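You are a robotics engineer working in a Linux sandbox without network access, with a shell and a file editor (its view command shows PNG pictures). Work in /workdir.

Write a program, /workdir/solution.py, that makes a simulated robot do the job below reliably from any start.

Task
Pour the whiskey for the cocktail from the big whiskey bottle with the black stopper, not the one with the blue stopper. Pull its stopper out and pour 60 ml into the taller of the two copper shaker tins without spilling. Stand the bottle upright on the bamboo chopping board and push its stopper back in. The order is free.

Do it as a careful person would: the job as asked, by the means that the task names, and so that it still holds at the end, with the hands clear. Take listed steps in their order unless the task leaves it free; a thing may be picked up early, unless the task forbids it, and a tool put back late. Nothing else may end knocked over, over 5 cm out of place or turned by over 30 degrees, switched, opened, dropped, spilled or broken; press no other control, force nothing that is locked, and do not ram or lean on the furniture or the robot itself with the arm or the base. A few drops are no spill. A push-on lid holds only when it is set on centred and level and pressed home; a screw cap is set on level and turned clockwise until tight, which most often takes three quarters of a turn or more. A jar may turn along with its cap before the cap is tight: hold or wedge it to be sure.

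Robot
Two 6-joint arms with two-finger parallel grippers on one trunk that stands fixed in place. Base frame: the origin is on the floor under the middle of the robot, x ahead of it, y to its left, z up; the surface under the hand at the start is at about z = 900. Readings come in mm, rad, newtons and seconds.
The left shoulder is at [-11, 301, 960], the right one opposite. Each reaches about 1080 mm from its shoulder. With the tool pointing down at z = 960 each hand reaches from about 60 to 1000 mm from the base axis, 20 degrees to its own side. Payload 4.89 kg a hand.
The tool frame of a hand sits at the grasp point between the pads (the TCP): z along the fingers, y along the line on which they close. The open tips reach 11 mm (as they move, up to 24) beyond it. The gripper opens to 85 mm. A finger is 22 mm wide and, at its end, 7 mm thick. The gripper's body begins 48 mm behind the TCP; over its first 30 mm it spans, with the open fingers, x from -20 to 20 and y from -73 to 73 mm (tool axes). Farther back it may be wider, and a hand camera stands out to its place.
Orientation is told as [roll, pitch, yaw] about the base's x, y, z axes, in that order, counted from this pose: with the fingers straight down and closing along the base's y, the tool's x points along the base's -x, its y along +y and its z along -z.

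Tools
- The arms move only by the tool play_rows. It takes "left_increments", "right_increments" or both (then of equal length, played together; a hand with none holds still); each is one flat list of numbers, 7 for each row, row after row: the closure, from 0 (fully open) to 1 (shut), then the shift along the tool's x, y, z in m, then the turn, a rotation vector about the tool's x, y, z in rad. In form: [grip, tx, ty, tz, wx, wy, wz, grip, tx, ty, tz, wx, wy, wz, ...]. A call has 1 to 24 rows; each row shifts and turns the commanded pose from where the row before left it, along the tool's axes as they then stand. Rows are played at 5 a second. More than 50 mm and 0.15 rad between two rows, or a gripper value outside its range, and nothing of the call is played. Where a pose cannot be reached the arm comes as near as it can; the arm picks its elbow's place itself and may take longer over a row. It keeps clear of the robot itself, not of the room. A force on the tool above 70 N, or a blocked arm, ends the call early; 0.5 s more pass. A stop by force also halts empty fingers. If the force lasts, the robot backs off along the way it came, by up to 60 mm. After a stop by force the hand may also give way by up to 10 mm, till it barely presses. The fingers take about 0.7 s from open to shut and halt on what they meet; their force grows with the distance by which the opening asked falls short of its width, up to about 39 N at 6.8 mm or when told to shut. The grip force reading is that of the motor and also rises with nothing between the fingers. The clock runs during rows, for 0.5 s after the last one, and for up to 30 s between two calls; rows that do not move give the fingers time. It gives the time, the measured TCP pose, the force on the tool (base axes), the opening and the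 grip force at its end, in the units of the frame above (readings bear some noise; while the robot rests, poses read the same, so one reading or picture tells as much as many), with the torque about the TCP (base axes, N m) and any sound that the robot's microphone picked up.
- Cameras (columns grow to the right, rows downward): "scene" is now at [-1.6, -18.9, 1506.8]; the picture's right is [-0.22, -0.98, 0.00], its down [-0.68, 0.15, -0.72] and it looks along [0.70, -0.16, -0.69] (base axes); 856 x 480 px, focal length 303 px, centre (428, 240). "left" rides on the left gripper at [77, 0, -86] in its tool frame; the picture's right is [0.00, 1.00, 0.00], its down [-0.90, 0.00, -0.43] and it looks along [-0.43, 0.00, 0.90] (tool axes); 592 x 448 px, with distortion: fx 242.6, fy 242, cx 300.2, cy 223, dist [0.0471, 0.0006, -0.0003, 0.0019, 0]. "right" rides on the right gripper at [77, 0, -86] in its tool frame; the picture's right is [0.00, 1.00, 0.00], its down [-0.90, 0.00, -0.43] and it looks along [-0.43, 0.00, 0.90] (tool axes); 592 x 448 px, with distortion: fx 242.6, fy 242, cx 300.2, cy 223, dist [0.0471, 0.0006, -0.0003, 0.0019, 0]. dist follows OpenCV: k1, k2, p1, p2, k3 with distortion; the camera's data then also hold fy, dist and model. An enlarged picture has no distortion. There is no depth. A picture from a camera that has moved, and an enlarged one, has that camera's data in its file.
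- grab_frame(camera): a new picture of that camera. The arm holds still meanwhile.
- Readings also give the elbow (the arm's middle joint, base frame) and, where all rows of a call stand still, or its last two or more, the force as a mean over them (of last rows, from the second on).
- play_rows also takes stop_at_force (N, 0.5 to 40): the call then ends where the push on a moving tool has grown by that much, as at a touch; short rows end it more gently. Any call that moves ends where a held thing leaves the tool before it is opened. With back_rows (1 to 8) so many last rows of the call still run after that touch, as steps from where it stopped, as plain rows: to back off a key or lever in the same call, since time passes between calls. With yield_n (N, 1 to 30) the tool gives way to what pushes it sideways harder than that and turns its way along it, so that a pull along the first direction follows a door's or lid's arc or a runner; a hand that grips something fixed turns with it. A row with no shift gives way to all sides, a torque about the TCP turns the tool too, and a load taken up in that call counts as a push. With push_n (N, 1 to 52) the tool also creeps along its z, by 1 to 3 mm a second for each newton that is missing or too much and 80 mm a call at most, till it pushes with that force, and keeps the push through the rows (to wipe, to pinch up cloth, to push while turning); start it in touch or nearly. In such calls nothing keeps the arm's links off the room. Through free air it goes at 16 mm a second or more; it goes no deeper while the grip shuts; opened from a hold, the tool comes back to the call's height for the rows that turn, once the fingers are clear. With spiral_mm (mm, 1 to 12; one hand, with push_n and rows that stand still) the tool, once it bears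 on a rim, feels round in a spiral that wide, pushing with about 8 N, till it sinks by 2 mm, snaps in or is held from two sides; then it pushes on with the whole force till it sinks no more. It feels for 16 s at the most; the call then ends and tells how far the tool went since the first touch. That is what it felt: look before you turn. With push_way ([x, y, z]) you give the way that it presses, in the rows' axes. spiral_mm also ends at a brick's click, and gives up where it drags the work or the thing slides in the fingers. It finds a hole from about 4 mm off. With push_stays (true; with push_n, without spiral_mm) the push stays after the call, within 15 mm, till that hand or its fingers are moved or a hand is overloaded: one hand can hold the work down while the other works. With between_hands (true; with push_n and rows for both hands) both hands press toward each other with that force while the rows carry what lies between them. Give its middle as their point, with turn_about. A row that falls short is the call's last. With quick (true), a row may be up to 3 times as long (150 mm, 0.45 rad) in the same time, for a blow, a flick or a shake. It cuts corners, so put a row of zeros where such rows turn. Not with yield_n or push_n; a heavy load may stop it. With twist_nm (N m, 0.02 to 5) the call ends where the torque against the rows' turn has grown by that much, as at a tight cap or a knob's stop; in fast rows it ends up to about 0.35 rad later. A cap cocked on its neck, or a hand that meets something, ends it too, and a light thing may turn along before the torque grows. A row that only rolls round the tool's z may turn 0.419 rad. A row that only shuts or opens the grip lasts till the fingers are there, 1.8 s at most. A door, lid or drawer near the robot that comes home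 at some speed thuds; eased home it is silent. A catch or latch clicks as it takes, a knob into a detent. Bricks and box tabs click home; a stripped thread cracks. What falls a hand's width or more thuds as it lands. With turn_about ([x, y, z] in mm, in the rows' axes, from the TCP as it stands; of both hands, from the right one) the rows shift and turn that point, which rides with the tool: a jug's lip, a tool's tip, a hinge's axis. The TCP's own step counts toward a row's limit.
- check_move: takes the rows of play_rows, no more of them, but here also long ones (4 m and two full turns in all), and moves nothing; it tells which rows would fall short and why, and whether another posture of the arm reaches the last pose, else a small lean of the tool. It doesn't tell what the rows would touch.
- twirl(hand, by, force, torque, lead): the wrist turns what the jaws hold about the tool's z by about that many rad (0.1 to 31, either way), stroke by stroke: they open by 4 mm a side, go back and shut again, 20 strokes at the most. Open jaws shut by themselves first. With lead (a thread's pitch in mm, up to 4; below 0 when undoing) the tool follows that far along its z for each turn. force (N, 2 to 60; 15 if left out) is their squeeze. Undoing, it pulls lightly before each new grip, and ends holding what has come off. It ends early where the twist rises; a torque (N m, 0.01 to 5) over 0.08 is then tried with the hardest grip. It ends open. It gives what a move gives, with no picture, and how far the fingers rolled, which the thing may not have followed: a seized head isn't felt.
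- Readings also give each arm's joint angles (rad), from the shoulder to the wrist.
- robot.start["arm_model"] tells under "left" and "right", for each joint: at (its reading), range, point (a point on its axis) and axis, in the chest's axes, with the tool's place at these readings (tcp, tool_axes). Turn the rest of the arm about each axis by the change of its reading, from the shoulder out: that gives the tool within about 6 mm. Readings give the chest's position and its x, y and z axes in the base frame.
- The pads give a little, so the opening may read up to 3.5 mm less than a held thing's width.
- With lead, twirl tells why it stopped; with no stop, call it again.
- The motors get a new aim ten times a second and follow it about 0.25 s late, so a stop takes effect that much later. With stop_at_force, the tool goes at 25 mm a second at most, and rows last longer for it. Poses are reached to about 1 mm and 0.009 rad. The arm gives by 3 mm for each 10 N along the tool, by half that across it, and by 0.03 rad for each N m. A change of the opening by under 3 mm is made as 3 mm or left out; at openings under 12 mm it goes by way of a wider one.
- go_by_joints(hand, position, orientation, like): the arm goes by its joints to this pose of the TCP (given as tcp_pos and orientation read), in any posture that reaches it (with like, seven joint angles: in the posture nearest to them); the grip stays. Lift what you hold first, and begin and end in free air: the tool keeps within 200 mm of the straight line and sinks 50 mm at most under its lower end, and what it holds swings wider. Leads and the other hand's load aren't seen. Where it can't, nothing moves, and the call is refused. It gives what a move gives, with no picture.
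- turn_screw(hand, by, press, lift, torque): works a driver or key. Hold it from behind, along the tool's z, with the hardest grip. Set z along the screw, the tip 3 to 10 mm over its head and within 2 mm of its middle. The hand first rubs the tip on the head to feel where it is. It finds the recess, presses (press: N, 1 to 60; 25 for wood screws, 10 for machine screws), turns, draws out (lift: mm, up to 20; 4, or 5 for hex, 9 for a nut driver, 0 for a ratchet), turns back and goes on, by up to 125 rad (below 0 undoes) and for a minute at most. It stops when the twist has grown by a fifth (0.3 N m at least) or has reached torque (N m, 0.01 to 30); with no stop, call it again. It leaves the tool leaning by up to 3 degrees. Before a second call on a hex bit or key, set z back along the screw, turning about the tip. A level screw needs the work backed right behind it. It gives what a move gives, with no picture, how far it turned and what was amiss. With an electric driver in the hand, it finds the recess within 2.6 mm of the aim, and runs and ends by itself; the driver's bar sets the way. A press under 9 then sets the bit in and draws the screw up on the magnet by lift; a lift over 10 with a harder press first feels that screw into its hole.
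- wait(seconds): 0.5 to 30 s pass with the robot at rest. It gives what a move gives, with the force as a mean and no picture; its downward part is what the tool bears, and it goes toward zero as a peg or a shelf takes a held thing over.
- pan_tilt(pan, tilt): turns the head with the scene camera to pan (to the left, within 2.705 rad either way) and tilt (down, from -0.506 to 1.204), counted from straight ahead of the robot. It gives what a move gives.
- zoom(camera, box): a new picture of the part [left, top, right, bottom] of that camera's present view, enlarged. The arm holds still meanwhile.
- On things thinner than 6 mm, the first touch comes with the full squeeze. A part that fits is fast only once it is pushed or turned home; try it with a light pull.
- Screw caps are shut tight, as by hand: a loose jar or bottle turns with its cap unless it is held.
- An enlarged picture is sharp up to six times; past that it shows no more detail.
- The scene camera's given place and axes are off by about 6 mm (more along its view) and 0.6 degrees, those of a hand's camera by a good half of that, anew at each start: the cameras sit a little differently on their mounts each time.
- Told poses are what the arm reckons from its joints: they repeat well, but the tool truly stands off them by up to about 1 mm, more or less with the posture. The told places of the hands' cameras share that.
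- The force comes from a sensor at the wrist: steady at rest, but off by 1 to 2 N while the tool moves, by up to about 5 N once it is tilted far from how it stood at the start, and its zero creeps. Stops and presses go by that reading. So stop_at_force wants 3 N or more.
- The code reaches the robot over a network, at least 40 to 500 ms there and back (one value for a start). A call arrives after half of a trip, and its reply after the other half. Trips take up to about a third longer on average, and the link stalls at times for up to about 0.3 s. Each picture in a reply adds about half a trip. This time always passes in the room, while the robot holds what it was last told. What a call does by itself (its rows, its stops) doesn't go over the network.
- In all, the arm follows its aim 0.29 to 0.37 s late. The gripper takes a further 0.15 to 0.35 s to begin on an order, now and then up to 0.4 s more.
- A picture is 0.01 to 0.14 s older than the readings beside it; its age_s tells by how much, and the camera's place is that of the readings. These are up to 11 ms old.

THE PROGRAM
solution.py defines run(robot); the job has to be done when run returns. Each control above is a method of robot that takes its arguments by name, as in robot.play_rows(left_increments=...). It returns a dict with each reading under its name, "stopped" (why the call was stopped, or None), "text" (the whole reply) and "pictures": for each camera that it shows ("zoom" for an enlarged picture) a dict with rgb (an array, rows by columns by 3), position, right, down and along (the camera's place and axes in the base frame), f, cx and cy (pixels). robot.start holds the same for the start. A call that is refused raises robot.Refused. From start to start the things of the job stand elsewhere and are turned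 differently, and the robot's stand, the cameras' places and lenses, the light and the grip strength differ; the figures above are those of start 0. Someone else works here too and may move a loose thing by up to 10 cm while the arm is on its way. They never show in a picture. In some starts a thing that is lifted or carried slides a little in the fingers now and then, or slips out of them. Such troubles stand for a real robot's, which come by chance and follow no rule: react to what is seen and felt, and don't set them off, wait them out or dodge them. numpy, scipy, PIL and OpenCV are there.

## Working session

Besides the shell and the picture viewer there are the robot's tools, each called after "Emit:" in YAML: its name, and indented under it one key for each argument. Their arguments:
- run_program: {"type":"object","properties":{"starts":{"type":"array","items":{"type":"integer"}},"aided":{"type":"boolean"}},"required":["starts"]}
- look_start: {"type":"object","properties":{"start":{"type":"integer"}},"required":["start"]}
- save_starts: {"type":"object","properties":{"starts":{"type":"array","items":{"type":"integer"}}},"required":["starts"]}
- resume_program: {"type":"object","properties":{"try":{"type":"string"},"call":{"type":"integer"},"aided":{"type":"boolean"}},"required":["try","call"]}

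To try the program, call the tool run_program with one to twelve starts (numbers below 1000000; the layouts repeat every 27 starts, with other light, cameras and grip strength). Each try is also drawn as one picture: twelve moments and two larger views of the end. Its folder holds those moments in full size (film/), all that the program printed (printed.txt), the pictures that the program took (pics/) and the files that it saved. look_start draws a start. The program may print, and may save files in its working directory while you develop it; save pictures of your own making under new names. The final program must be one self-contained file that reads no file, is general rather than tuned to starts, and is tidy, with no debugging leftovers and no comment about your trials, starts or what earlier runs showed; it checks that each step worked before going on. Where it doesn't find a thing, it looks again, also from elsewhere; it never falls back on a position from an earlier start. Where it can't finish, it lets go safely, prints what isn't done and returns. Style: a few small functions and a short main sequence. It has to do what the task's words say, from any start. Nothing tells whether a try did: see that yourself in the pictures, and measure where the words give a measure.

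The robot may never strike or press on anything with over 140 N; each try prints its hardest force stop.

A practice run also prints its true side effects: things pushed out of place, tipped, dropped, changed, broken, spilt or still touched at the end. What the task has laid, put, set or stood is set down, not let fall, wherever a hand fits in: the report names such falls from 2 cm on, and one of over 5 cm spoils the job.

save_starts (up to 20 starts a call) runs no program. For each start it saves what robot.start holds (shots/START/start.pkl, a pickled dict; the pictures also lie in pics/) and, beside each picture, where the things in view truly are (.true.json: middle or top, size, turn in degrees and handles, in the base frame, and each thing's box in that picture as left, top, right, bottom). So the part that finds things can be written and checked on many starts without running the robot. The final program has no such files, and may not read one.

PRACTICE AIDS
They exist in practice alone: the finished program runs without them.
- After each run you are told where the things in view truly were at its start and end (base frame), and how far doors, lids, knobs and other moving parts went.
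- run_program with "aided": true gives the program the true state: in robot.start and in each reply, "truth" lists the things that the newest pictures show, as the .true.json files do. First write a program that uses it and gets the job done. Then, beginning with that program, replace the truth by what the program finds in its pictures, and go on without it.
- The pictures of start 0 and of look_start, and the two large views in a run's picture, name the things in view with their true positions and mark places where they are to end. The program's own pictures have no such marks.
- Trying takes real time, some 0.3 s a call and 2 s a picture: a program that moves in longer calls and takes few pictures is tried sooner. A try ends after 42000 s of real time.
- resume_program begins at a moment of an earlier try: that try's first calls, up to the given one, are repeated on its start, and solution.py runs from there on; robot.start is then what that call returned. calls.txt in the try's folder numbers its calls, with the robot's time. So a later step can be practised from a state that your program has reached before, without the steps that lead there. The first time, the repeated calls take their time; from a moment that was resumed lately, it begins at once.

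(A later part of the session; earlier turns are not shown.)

```bash
cd /workdir; ls runs/012_start11; echo == 11; cut -c1-210 runs/012_start11/log.txt; for s in 10 17 4; do echo == $s; grep -vE "sight_bottle|outline|plan_neck|tin_stays|shut" runs/012_start$s/log.txt | cut -c1-230 | head -42; done
```

```text
calls.txt
film
film.png
log.txt
pics
printed.txt
solution.py
== 11
survey #1-5 t=7.8 ('err', array([-48.,  -7.]), [array([ 765., -209.,  900.]), array([ 590., -146.,  900.])])
plan_neck_grip #6-7 t=10.5 (-45, 30)
sight_bottle #8-10 t=14.7 (52.3, 'err', array([ 4.2, -3.8]), ([838.0, -49.0, 1029.0], -107.0, 0))
plan_neck_grip #10-11 t=14.7 (-45, 30)
sight_bottle #12-14 t=17.6 (0.9, 'err', array([ 3.4, -4.3]), ([838.0, -49.0, 1029.0], -107.0, 0))
sight_bottle #15-17 t=20.7 (2.7, 'err', array([ 2. , -1.9]), ([838.0, -49.0, 1029.0], -107.0, 0))
   #19 t=26.2 play_rows {'stop_at_force': 6} left [838.3, -49.8, 1134.3] F [2.1, 0.3, -1.3] gap 70.3 {}
   shut left 29.6 [ 2.9  0.7 -1.2]
   #26 t=36.9 in left [ 51.9  -1.  -91.4] tilt 0 yaw -107.0 gap 29.6
      outline [-60.4  48.6] 109.0
   #30 t=44.7 in left [ 53.9   1.  -95.2] tilt 0 yaw -127.0 gap 29.6
      outline [-58.7  49.4] 108.1
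      outline [-41.3  31.5] 72.8
measure_turn #24-32 t=49.1 (-65.0, 'true', -65.0)
choose_place #32-35 t=51.2 (array([488.,  42., 918.]), -75, -10.0)
   #39 t=68.8 play_rows {'stop_at_force': 5} left [484.5, 42.4, 1156.4] F [2.8, -0.5, -8.0] gap 29.6 {'stopped': 'stopped in row 19 touch'}
sight_bottle #42-44 t=75.2 (1.8, 'err', array([ 5. , -2.8]), ([483.0, 43.0, 1047.0], -75.0, 0))
sight_bottle #45-47 t=79.3 (5.7, 'err', array([-0.7, -2. ]), ([483.0, 43.0, 1047.0], -75.0, 0))
locate_bottle #41-47 t=79.3 ('err', array([3. , 3.6]))
   #49 t=86.6 play_rows {'stop_at_force': 5} left [481.2, 66.8, 1022.6] F [1.6, 1.9, -3.4] gap 85.3 {}
   shut left 57.1 [-1.2  2.1 -3.1]
   #52 t=96.7 play_rows {'stop_at_force': 6} right [486.7, 46.0, 1194.9] F [0.2, -0.3, 0.6] gap 85.3 {}
   shut right 34.9 [0.3 0.  1.1]
   #54 t=103.0 play_rows {} right [486.7, 45.9, 1239.7] F [0.8, 0.9, 0.1] gap 34.9 {'heard': 'pop'}
draw_stopper #1-55 t=107.9 
   #57 t=109.4 in left [15.   0.8 32.3] tilt 0 yaw -75.0 gap 57.1
   #57 t=109.4 in right [17.8  1.   3.9] tilt 2 yaw -8.0 gap 34.4
tin_stays #58-59 t=112.3 (True, 'err', array([-1.5,  0. ]))
   #63 t=121.0 in left [16.3  0.3 29.9] tilt 50 yaw -90.0 gap 56.7
tin_stays #62-63 t=121.0 (True, 'err', array([-1.,  0.]))
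tin_stays #64-65 t=124.6 (True, 'err', array([-1.5,  0.5]))
sight_neck #65-66 t=124.6 [2.  6.4]
   #70 t=134.2 in left [18.4  0.1 25.4] tilt 2 yaw -90.0 gap 56.7
      outline [-62.5  45.6] 108.1
read_bottle #67-72 t=136.0 ('ullage', 108.88, 'seen-nominal', array([ -0.7,  -7.2, -15.7]), 'tilt', 1.66, 'F', array([  1. ,   2.1, -14.4]))
   #74 t=140.3 in left [23.5  0.3 22.2] tilt 50 yaw -90.0 gap 56.7
tin_stays #73-74 t=140.3 (True, 'err', array([-1.,  0.]))
tin_stays #75-76 t=143.9 (True, 'err', array([-1.,  0.]))
sight_neck #76-77 t=143.9 [2.2 6.5]
tip #77 start 83.35 beyond 4.7 poured 0.0
sight_neck #78-79 t=150.1 [2.  6.2]
      outline [-68.4  39.3] 107.7
read_bottle #80-85 t=160.4 ('ullage', 109.46, 'seen-nominal', array([  0.6, -15.1, -20. ]), 'tilt', -0.66, 'F', array([  1.2,   2. , -14.7]))
   #89 t=173.3 play_rows {'stop_at_force': 5} left [478.2, 70.5, 1033.9] F [1.8, 1.6, -11.8] gap 56.7 {'stopped': 'stopped in row 17 touch'}
sight_bottle #92-94 t=180.9 (7.2, 'err', array([ 4.5, -2.7]), ([485.0, 43.0, 1047.0], -75.0, 0))
sight_bottle #95-97 t=184.9 (4.2, 'err', array([ 0.3, -3.2]), ([485.0, 43.0, 1047.0], -75.0, 0))
locate_bottle #91-97 t=184.9 ('err', array([1.9, 1.6]))
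   #99 t=192.2 play_rows {'stop_at_force': 5} left [481.5, 65.2, 1022.9] F [1.7, 1.5, -3.0] gap 85.3 {}
   shut left 57.1 [ 0.3  1.  -1.7]
   #102 t=196.5 in left [12.7  0.7 31.5] tilt 0 yaw -75.0 gap 57.1
measure_cork #100-104 t=202.0 ('tip', array([46. ,  0. ,  4.7]), 'middle', array([29.6,  0. ,  2.5]), 'tilt', -7.5, 'true', (array([17.5, -0.4,  2.9]), 15))
   #107 t=211.3 play_rows {'stop_at_force': 5} right [488.7, 43.7, 1211.0] F [0.9, 0.3, 1.0] gap 34.4 {'stopped': 'stopped in row 17 touch'}
   #108 t=216.5 play_rows {'push_n': 25, 'spiral_mm': 7} right [486.8, 43.6, 1194.0] F [2.0, 1.2, 1.0] gap 34.4 {'stopped': 'stopped in row 3 (right hand): it sank and bears again, or is held from two sides; th
sight_bottle #114-116 t=230.9 (3.6, 'err', array([ 0.1, -1.9]), ([486.0, 43.0, 1047.0], -75.0, 0))
push_stopper #91-116 t=230.9 snap
END poured 2.7 heard snap ([486.0, 43.0, 1176.0], 0)
== 10
survey #1-5 t=7.3 ('err', array([-6.,  6.]), [array([ 800., -200.,  900.]), array([ 610., -137.,  900.])])
   #15 t=22.7 play_rows {'stop_at_force': 6} left [846.2, -9.6, 1134.4] F [-2.7, -0.5, 0.3] gap 70.5 {}
   #22 t=33.2 in left [  50.    -0.3 -101.6] tilt 2 yaw 66.0 gap 29.2
   #26 t=40.9 in left [  52.4    0.4 -100.4] tilt 0 yaw 49.0 gap 29.2
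measure_turn #20-28 t=45.3 (-70.0, 'true', -68.0)
choose_place #28-31 t=47.3 (array([488.,  60., 918.]), -80, -10.0)
   #35 t=64.3 play_rows {'stop_at_force': 5} left [485.9, 61.2, 1161.0] F [-3.8, -0.3, -6.0] gap 29.2 {'stopped': 'stopped in row 17 touch'}
Trouble: the bottle has been moved
survey #44-48 t=84.7 ('err', array([16.,  9.]), [array([ 800., -200.,  900.]), array([ 610., -137.,  900.])])
   #62 t=102.9 play_rows {'stop_at_force': 6} left [479.8, 97.1, 1151.7] F [-1.7, -0.6, 0.7] gap 70.5 {}
   #68 t=112.2 in left [ 48.1   0.2 -93.8] tilt 0 yaw 113.0 gap 28.5
measure_turn #66-74 t=122.9 (-24.0, 'true', -22.0)
choose_place #74-77 t=125.0 (array([488.,  60., 918.]), -45, -21.0)
   #81 t=142.3 play_rows {'stop_at_force': 5} left [486.4, 60.6, 1156.0] F [-3.1, -1.3, -7.6] gap 28.0 {'stopped': 'stopped in row 20 touch'}
locate_bottle #83-89 t=154.8 ('err', array([ 0.6, -0.4]))
   #90 t=157.5 play_rows {} left [401.5, 138.4, 1053.7] F [-2.4, -0.8, 1.6] gap 85.2 {'left hand out of reach, approached as far as the arm can': "row 5 (row 5: the arm would meet the robot's body; short by 27.0 mm and 0.0 rad)"}
Trouble: the left hand did not get through (out of reach)
   #94 t=162.6 play_rows {} left [401.5, 138.4, 1053.8] F [-2.4, -0.7, 1.3] gap 85.2 {'left hand out of reach, approached as far as the arm can': "row 1 (row 1: the arm would meet the robot's body; short by 7.0 mm and 0.0 rad)"}
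survey #94-98 t=169.8 ('err', array([18.,  7.]), [array([ 800., -200.,  900.]), array([ 610., -137.,  900.])])
   #112 t=187.8 play_rows {'stop_at_force': 6} left [472.3, 60.0, 1152.0] F [-2.0, -1.0, 1.0] gap 70.5 {}
   #120 t=200.1 in left [ 49.1  -0.3 -92.1] tilt 0 yaw 166.0 gap 29.2
measure_turn #116-124 t=207.9 (6.0, 'true', 6.0)
choose_place #124-127 t=210.0 (array([488.,  60., 918.]), -45, -51.0)
   #131 t=225.9 play_rows {'stop_at_force': 5} left [486.9, 61.7, 1153.5] F [-1.5, -1.6, -8.2] gap 29.2 {'stopped': 'stopped in row 20 touch'}
locate_bottle #133-139 t=236.8 ('err', array([-0.3,  0.4]))
   #140 t=239.6 play_rows {} left [410.9, 138.1, 1030.4] F [-2.8, -0.6, 0.7] gap 85.2 {'left hand out of reach, approached as far as the arm can': "row 5 (row 5: the arm would meet the robot's body; short by 6.0 mm and 0.0 rad)"}
Trouble: the left hand did not get through (out of reach)
   #144 t=244.6 play_rows {} left [410.9, 138.1, 1030.6] F [-2.6, -0.9, 1.0] gap 85.2 {'left hand out of reach, approached as far as the arm can': "row 1 (row 1: the arm would meet the robot's body; short by 7.0 mm and 0.0 rad)"}
survey #144-149 t=252.9 ('err', array([17.,  7.]), [array([ 800., -200.,  900.]), array([ 610., -137.,  900.])])
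   #163 t=271.1 play_rows {'stop_at_force': 6} left [486.4, 61.0, 1151.6] F [-2.5, -1.0, 0.1] gap 70.5 {}
   #169 t=280.4 in left [ 47.6  -0.8 -97.4] tilt 0 yaw 144.0 gap 29.2
measure_turn #167-175 t=290.9 (8.0, 'true', 12.0)
choose_place #175-178 t=293.0 (array([488.,  60., 918.]), -45, -53.0)
   #182 t=308.6 play_rows {'stop_at_force': 5} left [484.7, 63.6, 1157.9] F [-1.8, -1.9, -7.6] gap 28.8 {'stopped': 'stopped in row 19 touch'}
locate_bottle #184-190 t=319.8 ('err', array([0. , 0.8]))
   #191 t=322.3 play_rows {} left [405.1, 144.8, 1056.5] F [-2.4, -0.9, 0.7] gap 85.2 {'left hand out of reach, approached as far as the arm can': "row 4 (row 4: the arm would meet the robot's body; short by 5.0 mm and 0.0 rad)"}
Trouble: the left hand did not get through (out of reach)
   #195 t=327.4 play_rows {} left [405.0, 144.8, 1056.5] F [-2.8, -0.8, 0.6] gap 85.2 {'left hand out of reach, approached as far as the arm can': "row 1 (row 1: the arm would meet the robot's body; short by 7.0 mm and 0.0 rad)"}
END poured 0.0 heard  ([477.0, 73.0, 1176.0], 0)
== 17
survey #1-5 t=7.1 ('err', array([51., -3.]), [array([ 840., -212.,  900.]), array([ 640., -143.,  900.])])
   #36 t=26.3 play_rows {'stop_at_force': 6} left [930.0, -148.1, 1134.9] F [0.9, -0.3, -1.2] gap 70.4 {}
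   #45 t=36.0 in left [ 62.7   0.1 -85.8] tilt 0 yaw 131.0 gap 29.6
measure_turn #43-51 t=47.9 (-1.0, 'true', -4.0)
choose_place #51-54 t=49.6 (array([524.,  51., 918.]), -45, -44.0)
   #58 t=65.0 play_rows {'stop_at_force': 5} left [521.4, 53.3, 1153.6] F [-0.4, -0.2, -8.6] gap 29.6 {'stopped': 'stopped in row 20 touch'}
locate_bottle #60-66 t=75.3 ('err', array([ 0.6, -0. ]))
   #68 t=82.0 play_rows {'stop_at_force': 5} left [513.8, 60.8, 1022.2] F [0.7, -0.6, -1.3] gap 85.1 {}
   #71 t=91.7 play_rows {'stop_at_force': 6} right [528.0, 45.6, 1194.5] F [0.1, 0.1, 0.6] gap 85.1 {}
   #73 t=98.0 play_rows {} right [527.9, 45.6, 1239.8] F [0.3, 0.0, -0.3] gap 34.7 {'heard': 'pop'}
draw_stopper #1-74 t=102.7 
   #76 t=104.1 in left [11.2 -0.9 31.5] tilt 0 yaw 134.0 gap 57.9
   #76 t=104.1 in right [18.8  0.4 -0.3] tilt 0 yaw 177.0 gap 34.7
sight_neck #84-85 t=118.5 [2.3 6.3]
read_bottle #86-91 t=128.9 ('ullage', 94.37, 'seen-nominal', array([-1.3,  3.7, 14. ]), 'tilt', 0.88, 'F', array([  0.9,  -0.8, -11.9]))
sight_neck #95-96 t=136.1 [2.3 6.8]
tip #96 start 80.59 beyond 4.7 poured 0.0
sight_neck #97-98 t=141.7 [2.1 6.5]
read_bottle #99-104 t=151.0 ('ullage', 94.82, 'seen-nominal', array([-0.6,  1.8, 13.9]), 'tilt', -0.15, 'F', array([  0.9,  -0.7, -11.7]))
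   #108 t=164.1 play_rows {'stop_at_force': 5} left [513.3, 61.4, 1022.1] F [0.8, 0.2, -9.6] gap 56.8 {'stopped': 'stopped in row 20 touch'}
locate_bottle #110-116 t=175.0 ('err', array([ 1.7, -0. ]))
   #118 t=181.6 play_rows {'stop_at_force': 5} left [514.7, 60.2, 1021.9] F [0.3, -0.1, -0.3] gap 85.1 {}
Trouble: the cork is not to be seen below the fingers
locate_bottle #127-133 t=208.5 ('err', array([0.9, 0.4]))
   #135 t=215.1 play_rows {'stop_at_force': 5} left [513.9, 60.6, 1021.4] F [0.5, -0.4, -1.0] gap 85.1 {}
Trouble: the cork is not to be seen below the fingers
locate_bottle #144-150 t=241.2 ('err', array([2.6, 0.3]))
   #152 t=247.9 play_rows {'stop_at_force': 5} left [514.7, 60.1, 1020.9] F [0.3, 0.2, -1.7] gap 85.1 {}
Trouble: the cork is not to be seen below the fingers
locate_bottle #161-167 t=274.4 ('err', array([ 1.6, -0.7]))
   #169 t=281.1 play_rows {'stop_at_force': 5} left [514.4, 60.2, 1022.5] F [0.1, -0.2, -0.9] gap 85.1 {}
Trouble: the cork is not to be seen below the fingers
END poured 2.1 heard  ([471.0, -469.0, 1359.0], 1)
== 4
survey #1-5 t=7.5 ('err', array([-10.,  -9.]), [array([ 795., -218.,  900.]), array([ 605., -152.,  900.])])
   #15 t=21.2 play_rows {'stop_at_force': 6} left [761.0, -102.5, 1134.2] F [1.3, 1.7, 0.6] gap 70.5 {}
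   #21 t=30.3 in left [  51.9    0.4 -101.9] tilt 4 yaw -177.0 gap 29.3
   #23 t=34.5 in left [  53.6    0.4 -103.3] tilt 6 yaw -152.0 gap 29.6
   #27 t=42.0 in left [  56.8   -0.2 -105.6] tilt 7 yaw 124.0 gap 29.6
measure_turn #19-27 t=42.0 (50.0, 'true', 48.0)
choose_place #27-30 t=43.9 (array([497.,  42., 918.]), -45, -95.0)
   #33 t=54.3 play_rows {'stop_at_force': 5} left [497.2, 44.6, 1175.3] F [1.7, 0.4, -8.0] gap 29.6 {'stopped': 'stopped in row 10 touch'}
locate_bottle #35-41 t=63.4 ('err', array([-0.3,  0.3]))
   #43 t=70.2 play_rows {'stop_at_force': 5} left [485.9, 83.9, 1022.9] F [2.1, 1.9, 1.2] gap 85.1 {}
   #46 t=80.2 play_rows {'stop_at_force': 6} right [499.9, 69.1, 1195.1] F [-0.1, 0.6, 0.2] gap 85.1 {}
   #48 t=86.6 play_rows {} right [500.0, 69.8, 1239.7] F [-0.3, 0.5, -0.5] gap 34.8 {'heard': 'pop'}
draw_stopper #1-49 t=91.4 
   #51 t=92.8 in left [11.2  0.4 30.8] tilt 0 yaw 135.0 gap 58.3
   #51 t=92.8 in right [19.6  0.3  0.5] tilt 0 yaw -177.0 gap 34.8
   #57 t=104.0 in left [14.5  0.2 24.6] tilt 51 yaw 89.0 gap 56.8
sight_neck #59-60 t=107.3 [ 1.2 10. ]
read_bottle #61-66 t=117.4 ('ullage', 83.19, 'seen-nominal', array([ 1.1, -6.1, -6.6]), 'tilt', 0.85, 'F', array([  1.2,   1.3, -10.6]))
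sight_neck #70-71 t=125.0 [ 1.4 10.2]
tip #71 start 78.46 beyond 4.7 poured 0.0
sight_neck #72-73 t=130.7 [ 1.3 10.1]
   #77 t=138.7 in left [16.8  0.  22.1] tilt 1 yaw 90.0 gap 56.8
read_bottle #74-79 t=140.2 ('ullage', 82.99, 'seen-nominal', array([ 1.6, -8.9, -9.7]), 'tilt', 0.42, 'F', array([  0.7,   0.9, -10.3]))
   #83 t=151.9 play_rows {'stop_at_force': 5} left [484.2, 81.6, 1042.5] F [2.4, 2.4, -8.2] gap 56.8 {'stopped': 'stopped in row 13 touch'}
locate_bottle #85-91 t=162.5 ('err', array([-0.7,  0.5]))
   #93 t=169.3 play_rows {'stop_at_force': 5} left [482.0, 81.4, 1022.1] F [1.9, 1.5, 1.2] gap 85.1 {}
   #96 t=173.4 in left [11.6  0.2 31.7] tilt 0 yaw 135.0 gap 56.8
measure_cork #94-98 t=178.6 ('tip', array([38.4,  0. ,  1.2]), 'middle', array([21.9,  0. ,  0.4]), 'tilt', -3.0, 'true', (array([19.6, -0. ,  1. ]), 17))
   #101 t=186.8 play_rows {'stop_at_force': 5} right [495.1, 65.6, 1211.8] F [-0.7, 0.5, 0.6] gap 34.4 {'stopped': 'stopped in row 13 touch'}
   #102 t=199.4 play_rows {'push_n': 25, 'spiral_mm': 7} right [496.9, 66.6, 1194.5] F [-1.2, 1.5, 2.4] gap 34.4 {'stopped': 'stopped in row 3 (right hand): it sank and bears again, or is held from two sides; the commanded pose is
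push_stopper #85-110 t=213.5 snap
END poured -0.9 heard snap ([497.0, 66.0, 1176.0], 0)
```

```bash
cd /workdir && cat build.sh && wc -l src/*.py && cat src/a_base.py
```

```text
#!/bin/bash
# build.sh dry|wet|final [extra]
cd /workdir
cat src/a_base.py src/b_vision.py src/c_steps.py > solution.py
if [ $1 != final ]; then cat src/z_debug.py >> solution.py; [ $1 = dry ] && echo "DRY=True" >> solution.py || echo "DRY=False" >> solution.py; fi
[ -n "$2" ] && cat $2 >> solution.py
python3 -m py_compile solution.py
  141 src/a_base.py
  253 src/b_vision.py
  454 src/c_steps.py
   89 src/z_debug.py
  937 total
"""Pour 60 ml from the black-stoppered whiskey bottle into the tall shaker tin.

The left hand carries the bottle by its neck to the chopping board, takes it there by
its body and pours. The right hand draws the stopper, keeps it and pushes it back.
The amount is read from the level in the bottle, held up before the head camera.

Lengths are in mm and angles in degrees. A pose is a 4 x 4 matrix. A hand's pose has x
along the fingers and y along their closing line; the bottle's pose has its origin in
the middle of the foot, z up its axis and x along its wide side, away from the hand.
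"""
import cv2
import numpy as np
from scipy.spatial.transform import Rotation

WANTED_ML = 60.0
COUNTER_Z, BOARD_Z = 900.0, 918.0
TIN_HEIGHT, TIN_RADIUS = 176.0, 45.5

# The bottle; heights are above its foot.
HALF_WIDTH, HALF_DEPTH, CORNER = 51.9, 29.0, 14.4
BAND_Z, BAND_WIDTH = 236.5, 28.5        # the green band round the neck
MOUTH_Z, STOPPER_TOP, CORK_WIDTH = 258.0, 274.0, 20.0
NECK_GAP, BODY_GAP, STOPPER_GAP = 29.0, 57.0, 35.0
ML_PER_MM = 4.7

UP = np.array([0.0, 0.0, 1.0])
TOOL_AXES = np.array([[0.0, 0.0, 1.0], [0.0, 1.0, 0.0], [-1.0, 0.0, 0.0]])


class Trouble(Exception):
    """A step did not work."""


# ---------------------------------------------------------------- poses and hands

def heading(azimuth):
    return np.array([np.cos(np.radians(azimuth)), np.sin(np.radians(azimuth)), 0.0])


def pose(place, azimuth=0.0, pitch=0.0):
    """The pose at place, turned left by azimuth and then tipped forward by pitch."""
    out = np.eye(4)
    out[:3, :3] = Rotation.from_euler("ZY", [azimuth, pitch], degrees=True).as_matrix()
    out[:3, 3] = place
    return out


def raised(at, height):
    return pose(UP * height) @ at


def drawn_back(at, distance):
    return at @ pose([-distance, 0, 0])


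def turn_between(a, b):
    return Rotation.from_matrix(a[:3, :3].T @ b[:3, :3]).as_rotvec()


def eased(poses, speed):
    """Poses for single rows along the given ones, starting and ending gently."""
    legs = list(zip(poses, poses[1:]))
    lengths = [max(np.linalg.norm(b[:3, 3] - a[:3, 3]), 300 * np.linalg.norm(turn_between(a, b)), 0.01)
               for a, b in legs]
    count = int(np.ceil(sum(lengths) / speed)) + 2
    steps = np.minimum(np.minimum(np.arange(count), np.arange(count)[::-1]) + 1, 3)
    out = []
    for t in np.interp(np.cumsum(steps) / steps.sum() * sum(lengths),
                       np.cumsum([0] + lengths), np.arange(len(poses))):
        leg = min(int(t), len(legs) - 1)
        (a, b), part = legs[leg], t - leg
        between = a + (b - a) * part
        between[:3, :3] = a[:3, :3] @ Rotation.from_rotvec(turn_between(a, b) * part).as_matrix()
        out.append(between)
    return out


class Hand:
    """One arm: `at` is where it is, `aim` where it was last sent."""

    def __init__(self, robot, side):
        self.robot, self.side, self.aim, self.closure, self.heard = robot, side, None, 0.0, ""
        self.read(robot.start)

    def read(self, reply):
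        self.at = pose(reply[self.side + "_tcp_pos"])
        turn = Rotation.from_euler("xyz", reply[self.side + "_orientation"]).as_matrix()
        self.at[:3, :3] = turn @ pose([0, 0, 0], 0, 90)[:3, :3]
        self.gap = reply[self.side + "_finger_gap"]
        self.heard += reply.get("heard") or ""
        self.force = np.array(reply.get(self.side + "_mean force", reply[self.side + "_force"]))
        if (self.aim is None or reply["stopped"] or np.abs(self.at - self.aim)[:3, 3].max() > 2.5
                or np.linalg.norm(turn_between(self.at, self.aim)) > 0.025):
            self.aim = self.at.copy()
        return reply

    def rows(self, poses):
        numbers = []
        for a, b in zip([self.aim] + poses, poses):
            shift = a[:3, :3].T @ (b[:3, 3] - a[:3, 3]) / 1000
            numbers += [self.closure, *(shift @ TOOL_AXES), *(turn_between(a, b) @ TOOL_AXES)]
        return {self.side + "_increments": [float(n) for n in numbers]}

    def play(self, poses, **feel):
        """One row for each pose. Returns why the hand stopped early, or None."""
        for first in range(0, len(poses), 24):
            part = poses[first:first + 24]
            reply = self.robot.play_rows(**self.rows(part), **feel)
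            self.aim = part[-1]
            if self.read(reply)["stopped"]:
                return reply["stopped"]
        return None

    def go(self, *poses, speed=25.0):
        """Go as near to the last pose as the arm gets."""
        return self.play(eased([self.aim, *poses], speed))

    def move(self, *poses, speed=32.0):
        """Go through free air; speed is in mm a row."""
        stopped = self.go(*poses, speed=speed)
        if stopped or np.linalg.norm(self.at[:3, 3] - poses[-1][:3, 3]) > 8:
            raise Trouble(f"the {self.side} hand did not get through ({stopped or 'out of reach'})")

    def feel(self, goal, force, speed=2.5):
        """Go toward goal until something is touched; tells whether it was."""
        return self.play(eased([self.aim, goal], speed), stop_at_force=force) is not None

    def reaches(self, *poses):
        return "every row is in reach" in self.robot.check_move(**self.rows(list(poses)))["text"]

    def jaws(self, opening):
        self.closure = 1 - opening / 85
        self.play([self.aim] * 2)

    def holds(self, width):
        return self.closure == 1 and abs(self.gap - width) < 3.5

    def rest(self, seconds=0.5):
        self.read(self.robot.wait(seconds=seconds))
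```

```bash
cd /workdir && cat src/b_vision.py
```

```text
# ---------------------------------------------------------------- pictures

def pixels(picture, points):
    offset = np.asarray(points, float) - picture["position"]
    depth = np.maximum(offset @ picture["along"], 1.0)
    x, y = offset @ picture["right"] / depth, offset @ picture["down"] / depth
    if "dist" in picture:
        k1, k2, p1, p2, _ = picture["dist"]
        r2 = x * x + y * y
        bulge = 1 + r2 * (k1 + r2 * k2)
        x, y = (x * bulge + 2 * p1 * x * y + p2 * (r2 + 2 * x * x),
                y * bulge + 2 * p2 * x * y + p1 * (r2 + 2 * y * y))
    return picture["cx"] + picture["f"] * x, picture["cy"] + picture.get("fy", picture["f"]) * y


def sample(picture, image, points):
    """The values of an image of the picture's size at a grid of points in the room."""
    u, v = pixels(picture, points)
    return cv2.remap(image, u.astype(np.float32), v.astype(np.float32), cv2.INTER_LINEAR)


def grid(origin, across, columns, down, rows):
    return origin + np.asarray(columns)[None, :, None] * across + np.asarray(rows)[:, None, None] * down


def level_grid(xs, ys, height):
    return grid(UP * height, heading(0), xs, heading(90), ys)


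def sideways(picture, points):
    """The level direction square to the camera's line of sight, to its left."""
    left = np.cross(UP, points - picture["position"])
    return left / np.linalg.norm(left, axis=-1, keepdims=True)


def ramp(values, low, high):
    return np.clip((values - low) / (high - low), 0, 1).astype(np.float32)


def tints(colour):
    """How far each pixel has each of the colours that tell the things apart, 0 to 1."""
    red, green, blue = np.moveaxis(colour, -1, 0)
    total = red + green + blue + 0.08
    out = {"green": ramp((green - red) / total, 0.02, 0.10) * ramp((green - blue) / total, -0.05, -0.01),
           "blue": ramp((blue - green) / total, 0.04, 0.12),
           "amber": ramp((red - blue) / total, 0.10, 0.34),
           "white": ramp(colour.min(-1), 0.45, 0.7)}
    out["black"] = ramp(colour.max(-1), 0.45, 0.28) * (1 - out["blue"]) * (1 - out["amber"])
    return out


class Cameras:
    """Takes pictures and adds "colour", balanced so that the marble top is white."""

    def __init__(self, robot):
        self.robot, self.white, self.last = robot, {}, {}
        for name, picture in robot.start["pictures"].items():
            rgb = picture["rgb"].reshape(-1, 3).astype(np.float32)
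            rgb = rgb[rgb.max(1) < 252]
            self.white[name] = np.median(rgb[rgb.min(1) >= np.percentile(rgb.min(1), 85)], axis=0)

    def balanced(self, name, picture):
        return dict(picture, colour=picture["rgb"].astype(np.float32) / self.white[name])

    def look(self, name):
        self.last[name] = self.balanced(name, self.robot.grab_frame(camera=name)["pictures"][name])
        return self.last[name]

    def turn_head(self, target):
        x, y, z = np.asarray(target) - UP * 1550
        self.robot.pan_tilt(pan=float(np.arctan2(y, x)), tilt=float(np.arctan2(-z, np.hypot(x, y))))
        return self.look("scene")

    def zoom(self, name, target, span):
        """An enlargement, span mm high at target. The camera stands as at its last look."""
        picture = self.last[name]
        size = np.array(picture["rgb"].shape[1::-1])
        share = span / np.linalg.norm(target - picture["position"]) * picture["f"] / size[1]
        half = size / 2 * np.clip(share, 1 / 6, 0.9)
        middle = np.clip(pixels(picture, target), half, size - half)
        box = [int(n) for n in (*(middle - half), *(middle + half))]
        return self.balanced(name, self.robot.zoom(camera=name, box=box)["pictures"]["zoom"])


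# ---------------------------------------------------------------- finding things

# What a bottle looks like from the side, part by part: its tint, its height,
# offsets from the axis where that tint is, and offsets where it is not.
OPEN_RYE = [("green", 232, (-10, 0, 10), (-24, 24)), ("not green", 268, (-8, 0, 8), ()),
            ("not green", 200, (-12, 0, 12), ()), ("not green", 175, (-20, 0, 20), ())]
RYE = [("black", 268, (-11, 0, 11), (-28, 28)), *OPEN_RYE]
WHEAT = [("blue", 268, (-11, 0, 11), (-28, 28)), ("blue", 232, (-10, 0, 10), (-24, 24))]
BITTERS = [("black", 164, (-8, 0, 8), (-24, 24)), ("black", 112, (-16, 0, 16), (-36, 36)),
           ("not green", 112, (-16, 0, 16), ()), ("white", 50, (-14, 0, 14), ())]


def find_bottle(picture, parts):
    """Roughly where the foot of such a bottle stands, or None."""
    feet = level_grid(np.arange(350, 1100, 5.0), np.arange(-500, 350, 3.0), COUNTER_Z)
    left, tint, score = sideways(picture, feet), tints(picture["colour"]), 1
    tint["green"] = cv2.morphologyEx(tint["green"], cv2.MORPH_CLOSE, np.ones((5, 5)))
    tint["not green"] = 1 - tint["green"]
    for name, height, inside, outside in parts:
        shown = [sample(picture, tint[name], feet + UP * height + left * offset) for offset in inside + outside]
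        part = np.mean(shown[:len(inside)], axis=0) - sum(shown[len(inside):]) / 2.5
        score = score * np.clip(part + 0.1 * (name == "white"), 0, 1) ** 0.5
    score = cv2.GaussianBlur(score, (0, 0), 1.0)
    return feet[np.unravel_index(score.argmax(), score.shape)] if score.max() > 0.3 else None


def span_of(profile, places, level):
    """The first and the last place where the profile passes level."""
    above = np.flatnonzero(profile > level)
    if len(above) == 0 or above[0] == 0 or above[-1] == len(profile) - 1:
        return None
    return np.array([np.interp(level, profile[[outer, inner]], places[[outer, inner]])
                     for outer, inner in ((above[0] - 1, above[0]), (above[-1] + 1, above[-1]))])


def find_band(picture, near, reach, stoppered=False):
    """The middle and the width of the neck's band as seen in the upright plane through near."""
    left = sideways(picture, near)
    across, heights = np.arange(-reach, reach, 0.33), np.arange(-55, 75, 0.33)
    colour = sample(picture, picture["colour"], grid(near, left, across, UP, heights))
    tint = tints(cv2.GaussianBlur(colour, (0, 0), 1))
    mask = cv2.morphologyEx((tint["green"] > 0.5).astype(np.uint8), cv2.MORPH_OPEN, np.ones((5, 5)))
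    mask = cv2.morphologyEx(mask, cv2.MORPH_CLOSE, np.ones((13, 13)))
    found = []
    for x, y, w, h, area in cv2.connectedComponentsWithStats(mask)[2][1:]:
        if not (45 < w < 170 and 0.4 < h / w < 1.0 and area > 0.6 * w * h) or min(x, y) < 10:
            continue
        head = tint["black"][y + h // 2 + w: y + h // 2 + int(1.25 * w), x:x + w]
        if stoppered and (head.size == 0 or head.mean() < 0.5):
            continue
        columns, rows = slice(x - 10, x + w + 10), slice(y - 10, y + h + 10)
        excess = np.maximum(colour[rows, columns, 1] - colour[rows, columns, 0], 0) * (tint["green"][rows, columns] > 0)
        wide = np.percentile(excess, 75, axis=0)
        tall = np.percentile(excess[:, 10 + w // 5:10 + w - w // 5], 75, axis=1)
        sides = span_of(wide, across[columns], 0.4 * np.median(wide[10:-10]))
        ends = span_of(tall, heights[rows], 0.5 * np.median(tall[10:-10]))
        if sides is not None and ends is not None:
            found.append((near + left * sides.mean() + UP * ends.mean(), sides[1] - sides[0]))
    return min(found, key=lambda band: np.linalg.norm(band[0] - near), default=None)


def find_outline(picture, foot, heights):
    """The bottle's right and left edge between those heights, as offsets from its axis."""
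    across = np.arange(-72, 72, 0.25)
    strip = sample(picture, picture["colour"],
                   grid(foot, sideways(picture, foot), across, UP, np.arange(*heights)))
    profile = cv2.GaussianBlur(strip.mean(0, keepdims=True), (0, 0), 1.5)[0]
    edges = span_of(np.abs(np.gradient(profile, across, axis=0)).max(1), across, 0.025)
    if edges is None:
        raise Trouble("the bottle's outline is not to be seen")
    return edges


def outline_width(slant, distance):
    """How wide the bottle looks from that far when its wide side is turned by slant."""
    cos, sin, edges = np.cos(np.radians(slant)), np.sin(np.radians(slant)), []
    for x, y in np.array([[1, 1], [1, -1], [-1, 1], [-1, -1]]) * [HALF_WIDTH - CORNER, HALF_DEPTH - CORNER]:
        edges += [(x * cos - y * sin + side) * distance / (distance + x * sin + y * cos) for side in (-CORNER, CORNER)]
    return np.ptp(edges, axis=0)


def find_level(picture, foot, edge):
    """The height of the whiskey, read just inside the bottle's right edge, beside the label."""
    left = sideways(picture, foot)
    heights = np.arange(40, 200, 0.1)
    front = foot + np.cross(UP, left) * (HALF_DEPTH - 4.5)
    strip = sample(picture, picture["colour"], grid(front, left, 0.95 * edge + np.arange(3, 8, 0.25), UP, heights))
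    red, _, blue = np.moveaxis(strip, -1, 0)
    amber = ((red - blue) / (strip.sum(-1) + 0.3)).mean(1)
    step = np.argmax(np.cumsum(amber - (amber[:200].mean() + amber[-200:].mean()) / 2))
    if not 60 < step < len(heights) - 60 or amber[step - 50:step].mean() < amber[step:step + 50].mean() + 0.08:
        raise Trouble("the whiskey's level is not to be seen")
    below, above = amber[step - 45:step - 20].mean(), amber[step + 20:step + 45].mean()
    return foot[2] + heights[step - 20] + 0.1 * ramp(amber[step - 20:step + 20], above, below).sum()


def find_green(picture, near):
    """The middle of the largest green patch, as an offset from near square to the line of sight."""
    offsets = np.arange(-42, 42, 0.5)
    left = sideways(picture, near)
    up = np.cross(near - picture["position"], left) / np.linalg.norm(near - picture["position"])
    green = tints(sample(picture, picture["colour"], grid(near, left, offsets, up, offsets)))["green"]
    mask = cv2.morphologyEx((cv2.GaussianBlur(green, (0, 0), 1) > 0.5).astype(np.uint8), cv2.MORPH_CLOSE, np.ones((9, 9)))
    count, _, stats, middles = cv2.connectedComponentsWithStats(mask)
    if count < 2 or stats[1:, 4].max() < 200:
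        raise Trouble("the bottle's neck is not to be seen")
    return offsets[0] + 0.5 * middles[1 + stats[1:, 4].argmax()]


def find_cork(picture, hand):
    """The pose of the cork's tip in a hand that is seen along its closing line, before the wall."""
    across, along = np.arange(-48, 48, 0.2), np.arange(-22, 70, 0.2)
    colour = sample(picture, picture["colour"], grid(hand[:3, 3], hand[:3, 2], across, hand[:3, 0], along))
    colour = cv2.GaussianBlur(colour, (0, 0), 1.5)
    wall = np.linspace(colour[:, :15].mean(1), colour[:, -15:].mean(1), len(across), axis=1)
    spans = [span_of(row, across, 0.15) for row in (np.abs(colour - wall) / wall).max(-1)]
    spans = np.array([[np.nan] * 2 if span is None else span for span in spans])
    middles, widths = spans.mean(1), np.ptp(spans, axis=1)
    tip = along[np.argmin(widths > 12)]
    cork = (along > tip - 11) & (along < tip - 3.5)
    if not cork.any() or not np.all(np.abs(widths[cork] - CORK_WIDTH) < 3.5):
        raise Trouble("the cork is not to be seen below the fingers")
    slope, offset = np.polyfit(along[cork] - tip, middles[cork] - np.median(middles[:40]), 1)
    return pose([tip, 0, offset], 0, -90 - np.degrees(np.arctan(slope)))


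def rim_scores(picture, middles):
    """How well a dark mouth of the tall tin's size and height shows at each of these places."""
    shade = np.log(cv2.GaussianBlur(picture["colour"].mean(-1), (0, 0), 0.6) + 0.05)
    seen = np.ones_like(shade)
    steps = []
    for way in map(heading, range(0, 360, 10)):
        outside, inside = middles + way * (TIN_RADIUS + 2), middles + way * (TIN_RADIUS - 4)
        step = sample(picture, shade, outside) - sample(picture, shade, inside)
        steps.append(ramp(step, 0, 0.8) * sample(picture, seen, outside))
    return np.mean(steps, axis=0)


def find_tin(picture, near, reach):
    """The middle of the tall tin's rim, or None."""
    for half, step in ((reach, 3.0), (6, 0.5)):
        offsets = np.arange(-half, half + step, step)
        middles = level_grid(near[0] + offsets, near[1] + offsets, COUNTER_Z + TIN_HEIGHT)
        scores = cv2.GaussianBlur(rim_scores(picture, middles), (0, 0), 1 / step)
        near = middles[np.unravel_index(scores.argmax(), scores.shape)]
    return near if scores.max() > 0.55 else None


def find_board(picture):
    """Places on the board with room for the bottle's foot, their room, and what lies on the board."""
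    step = 3.0
    places = level_grid(np.arange(290, 900, step), np.arange(-300, 550, step), BOARD_Z)
    colour = cv2.GaussianBlur(sample(picture, picture["colour"], places), (0, 0), 1.5) + 0.03
    red, green, blue = np.moveaxis(colour, -1, 0)
    wood = ((blue < 0.6 * red) & (green > 0.55 * red) & (green < 0.85 * red) & (red > 0.4)).astype(np.uint8)
    count, labels, stats, _ = cv2.connectedComponentsWithStats(cv2.morphologyEx(wood, cv2.MORPH_OPEN, np.ones((9, 9))))
    if count < 2 or stats[1:, 4].max() * step ** 2 < 40000:
        return None
    board = labels == 1 + stats[1:, 4].argmax()
    hues = np.log(np.dstack([red, (green / red) ** 3, blue / red]))
    bare = board & (np.abs(hues - np.median(hues[board], axis=0)).max(-1) < 0.3)
    whole = cv2.fillConvexPoly(np.zeros_like(wood), cv2.convexHull(cv2.findNonZero(board.astype(np.uint8))), 1)
    clutter = (cv2.erode(whole, np.ones((11, 11))) > 0) & ~bare
    clutter = cv2.morphologyEx(clutter.astype(np.uint8), cv2.MORPH_OPEN, np.ones((3, 3))) > 0
    room = cv2.distanceTransform(((whole > 0) & ~clutter).astype(np.uint8), cv2.DIST_L2, 5) * step
    roomy = room[::3, ::3] > 60
    return places[::3, ::3][roomy], room[::3, ::3][roomy], places[::3, ::3][clutter[::3, ::3]]
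```

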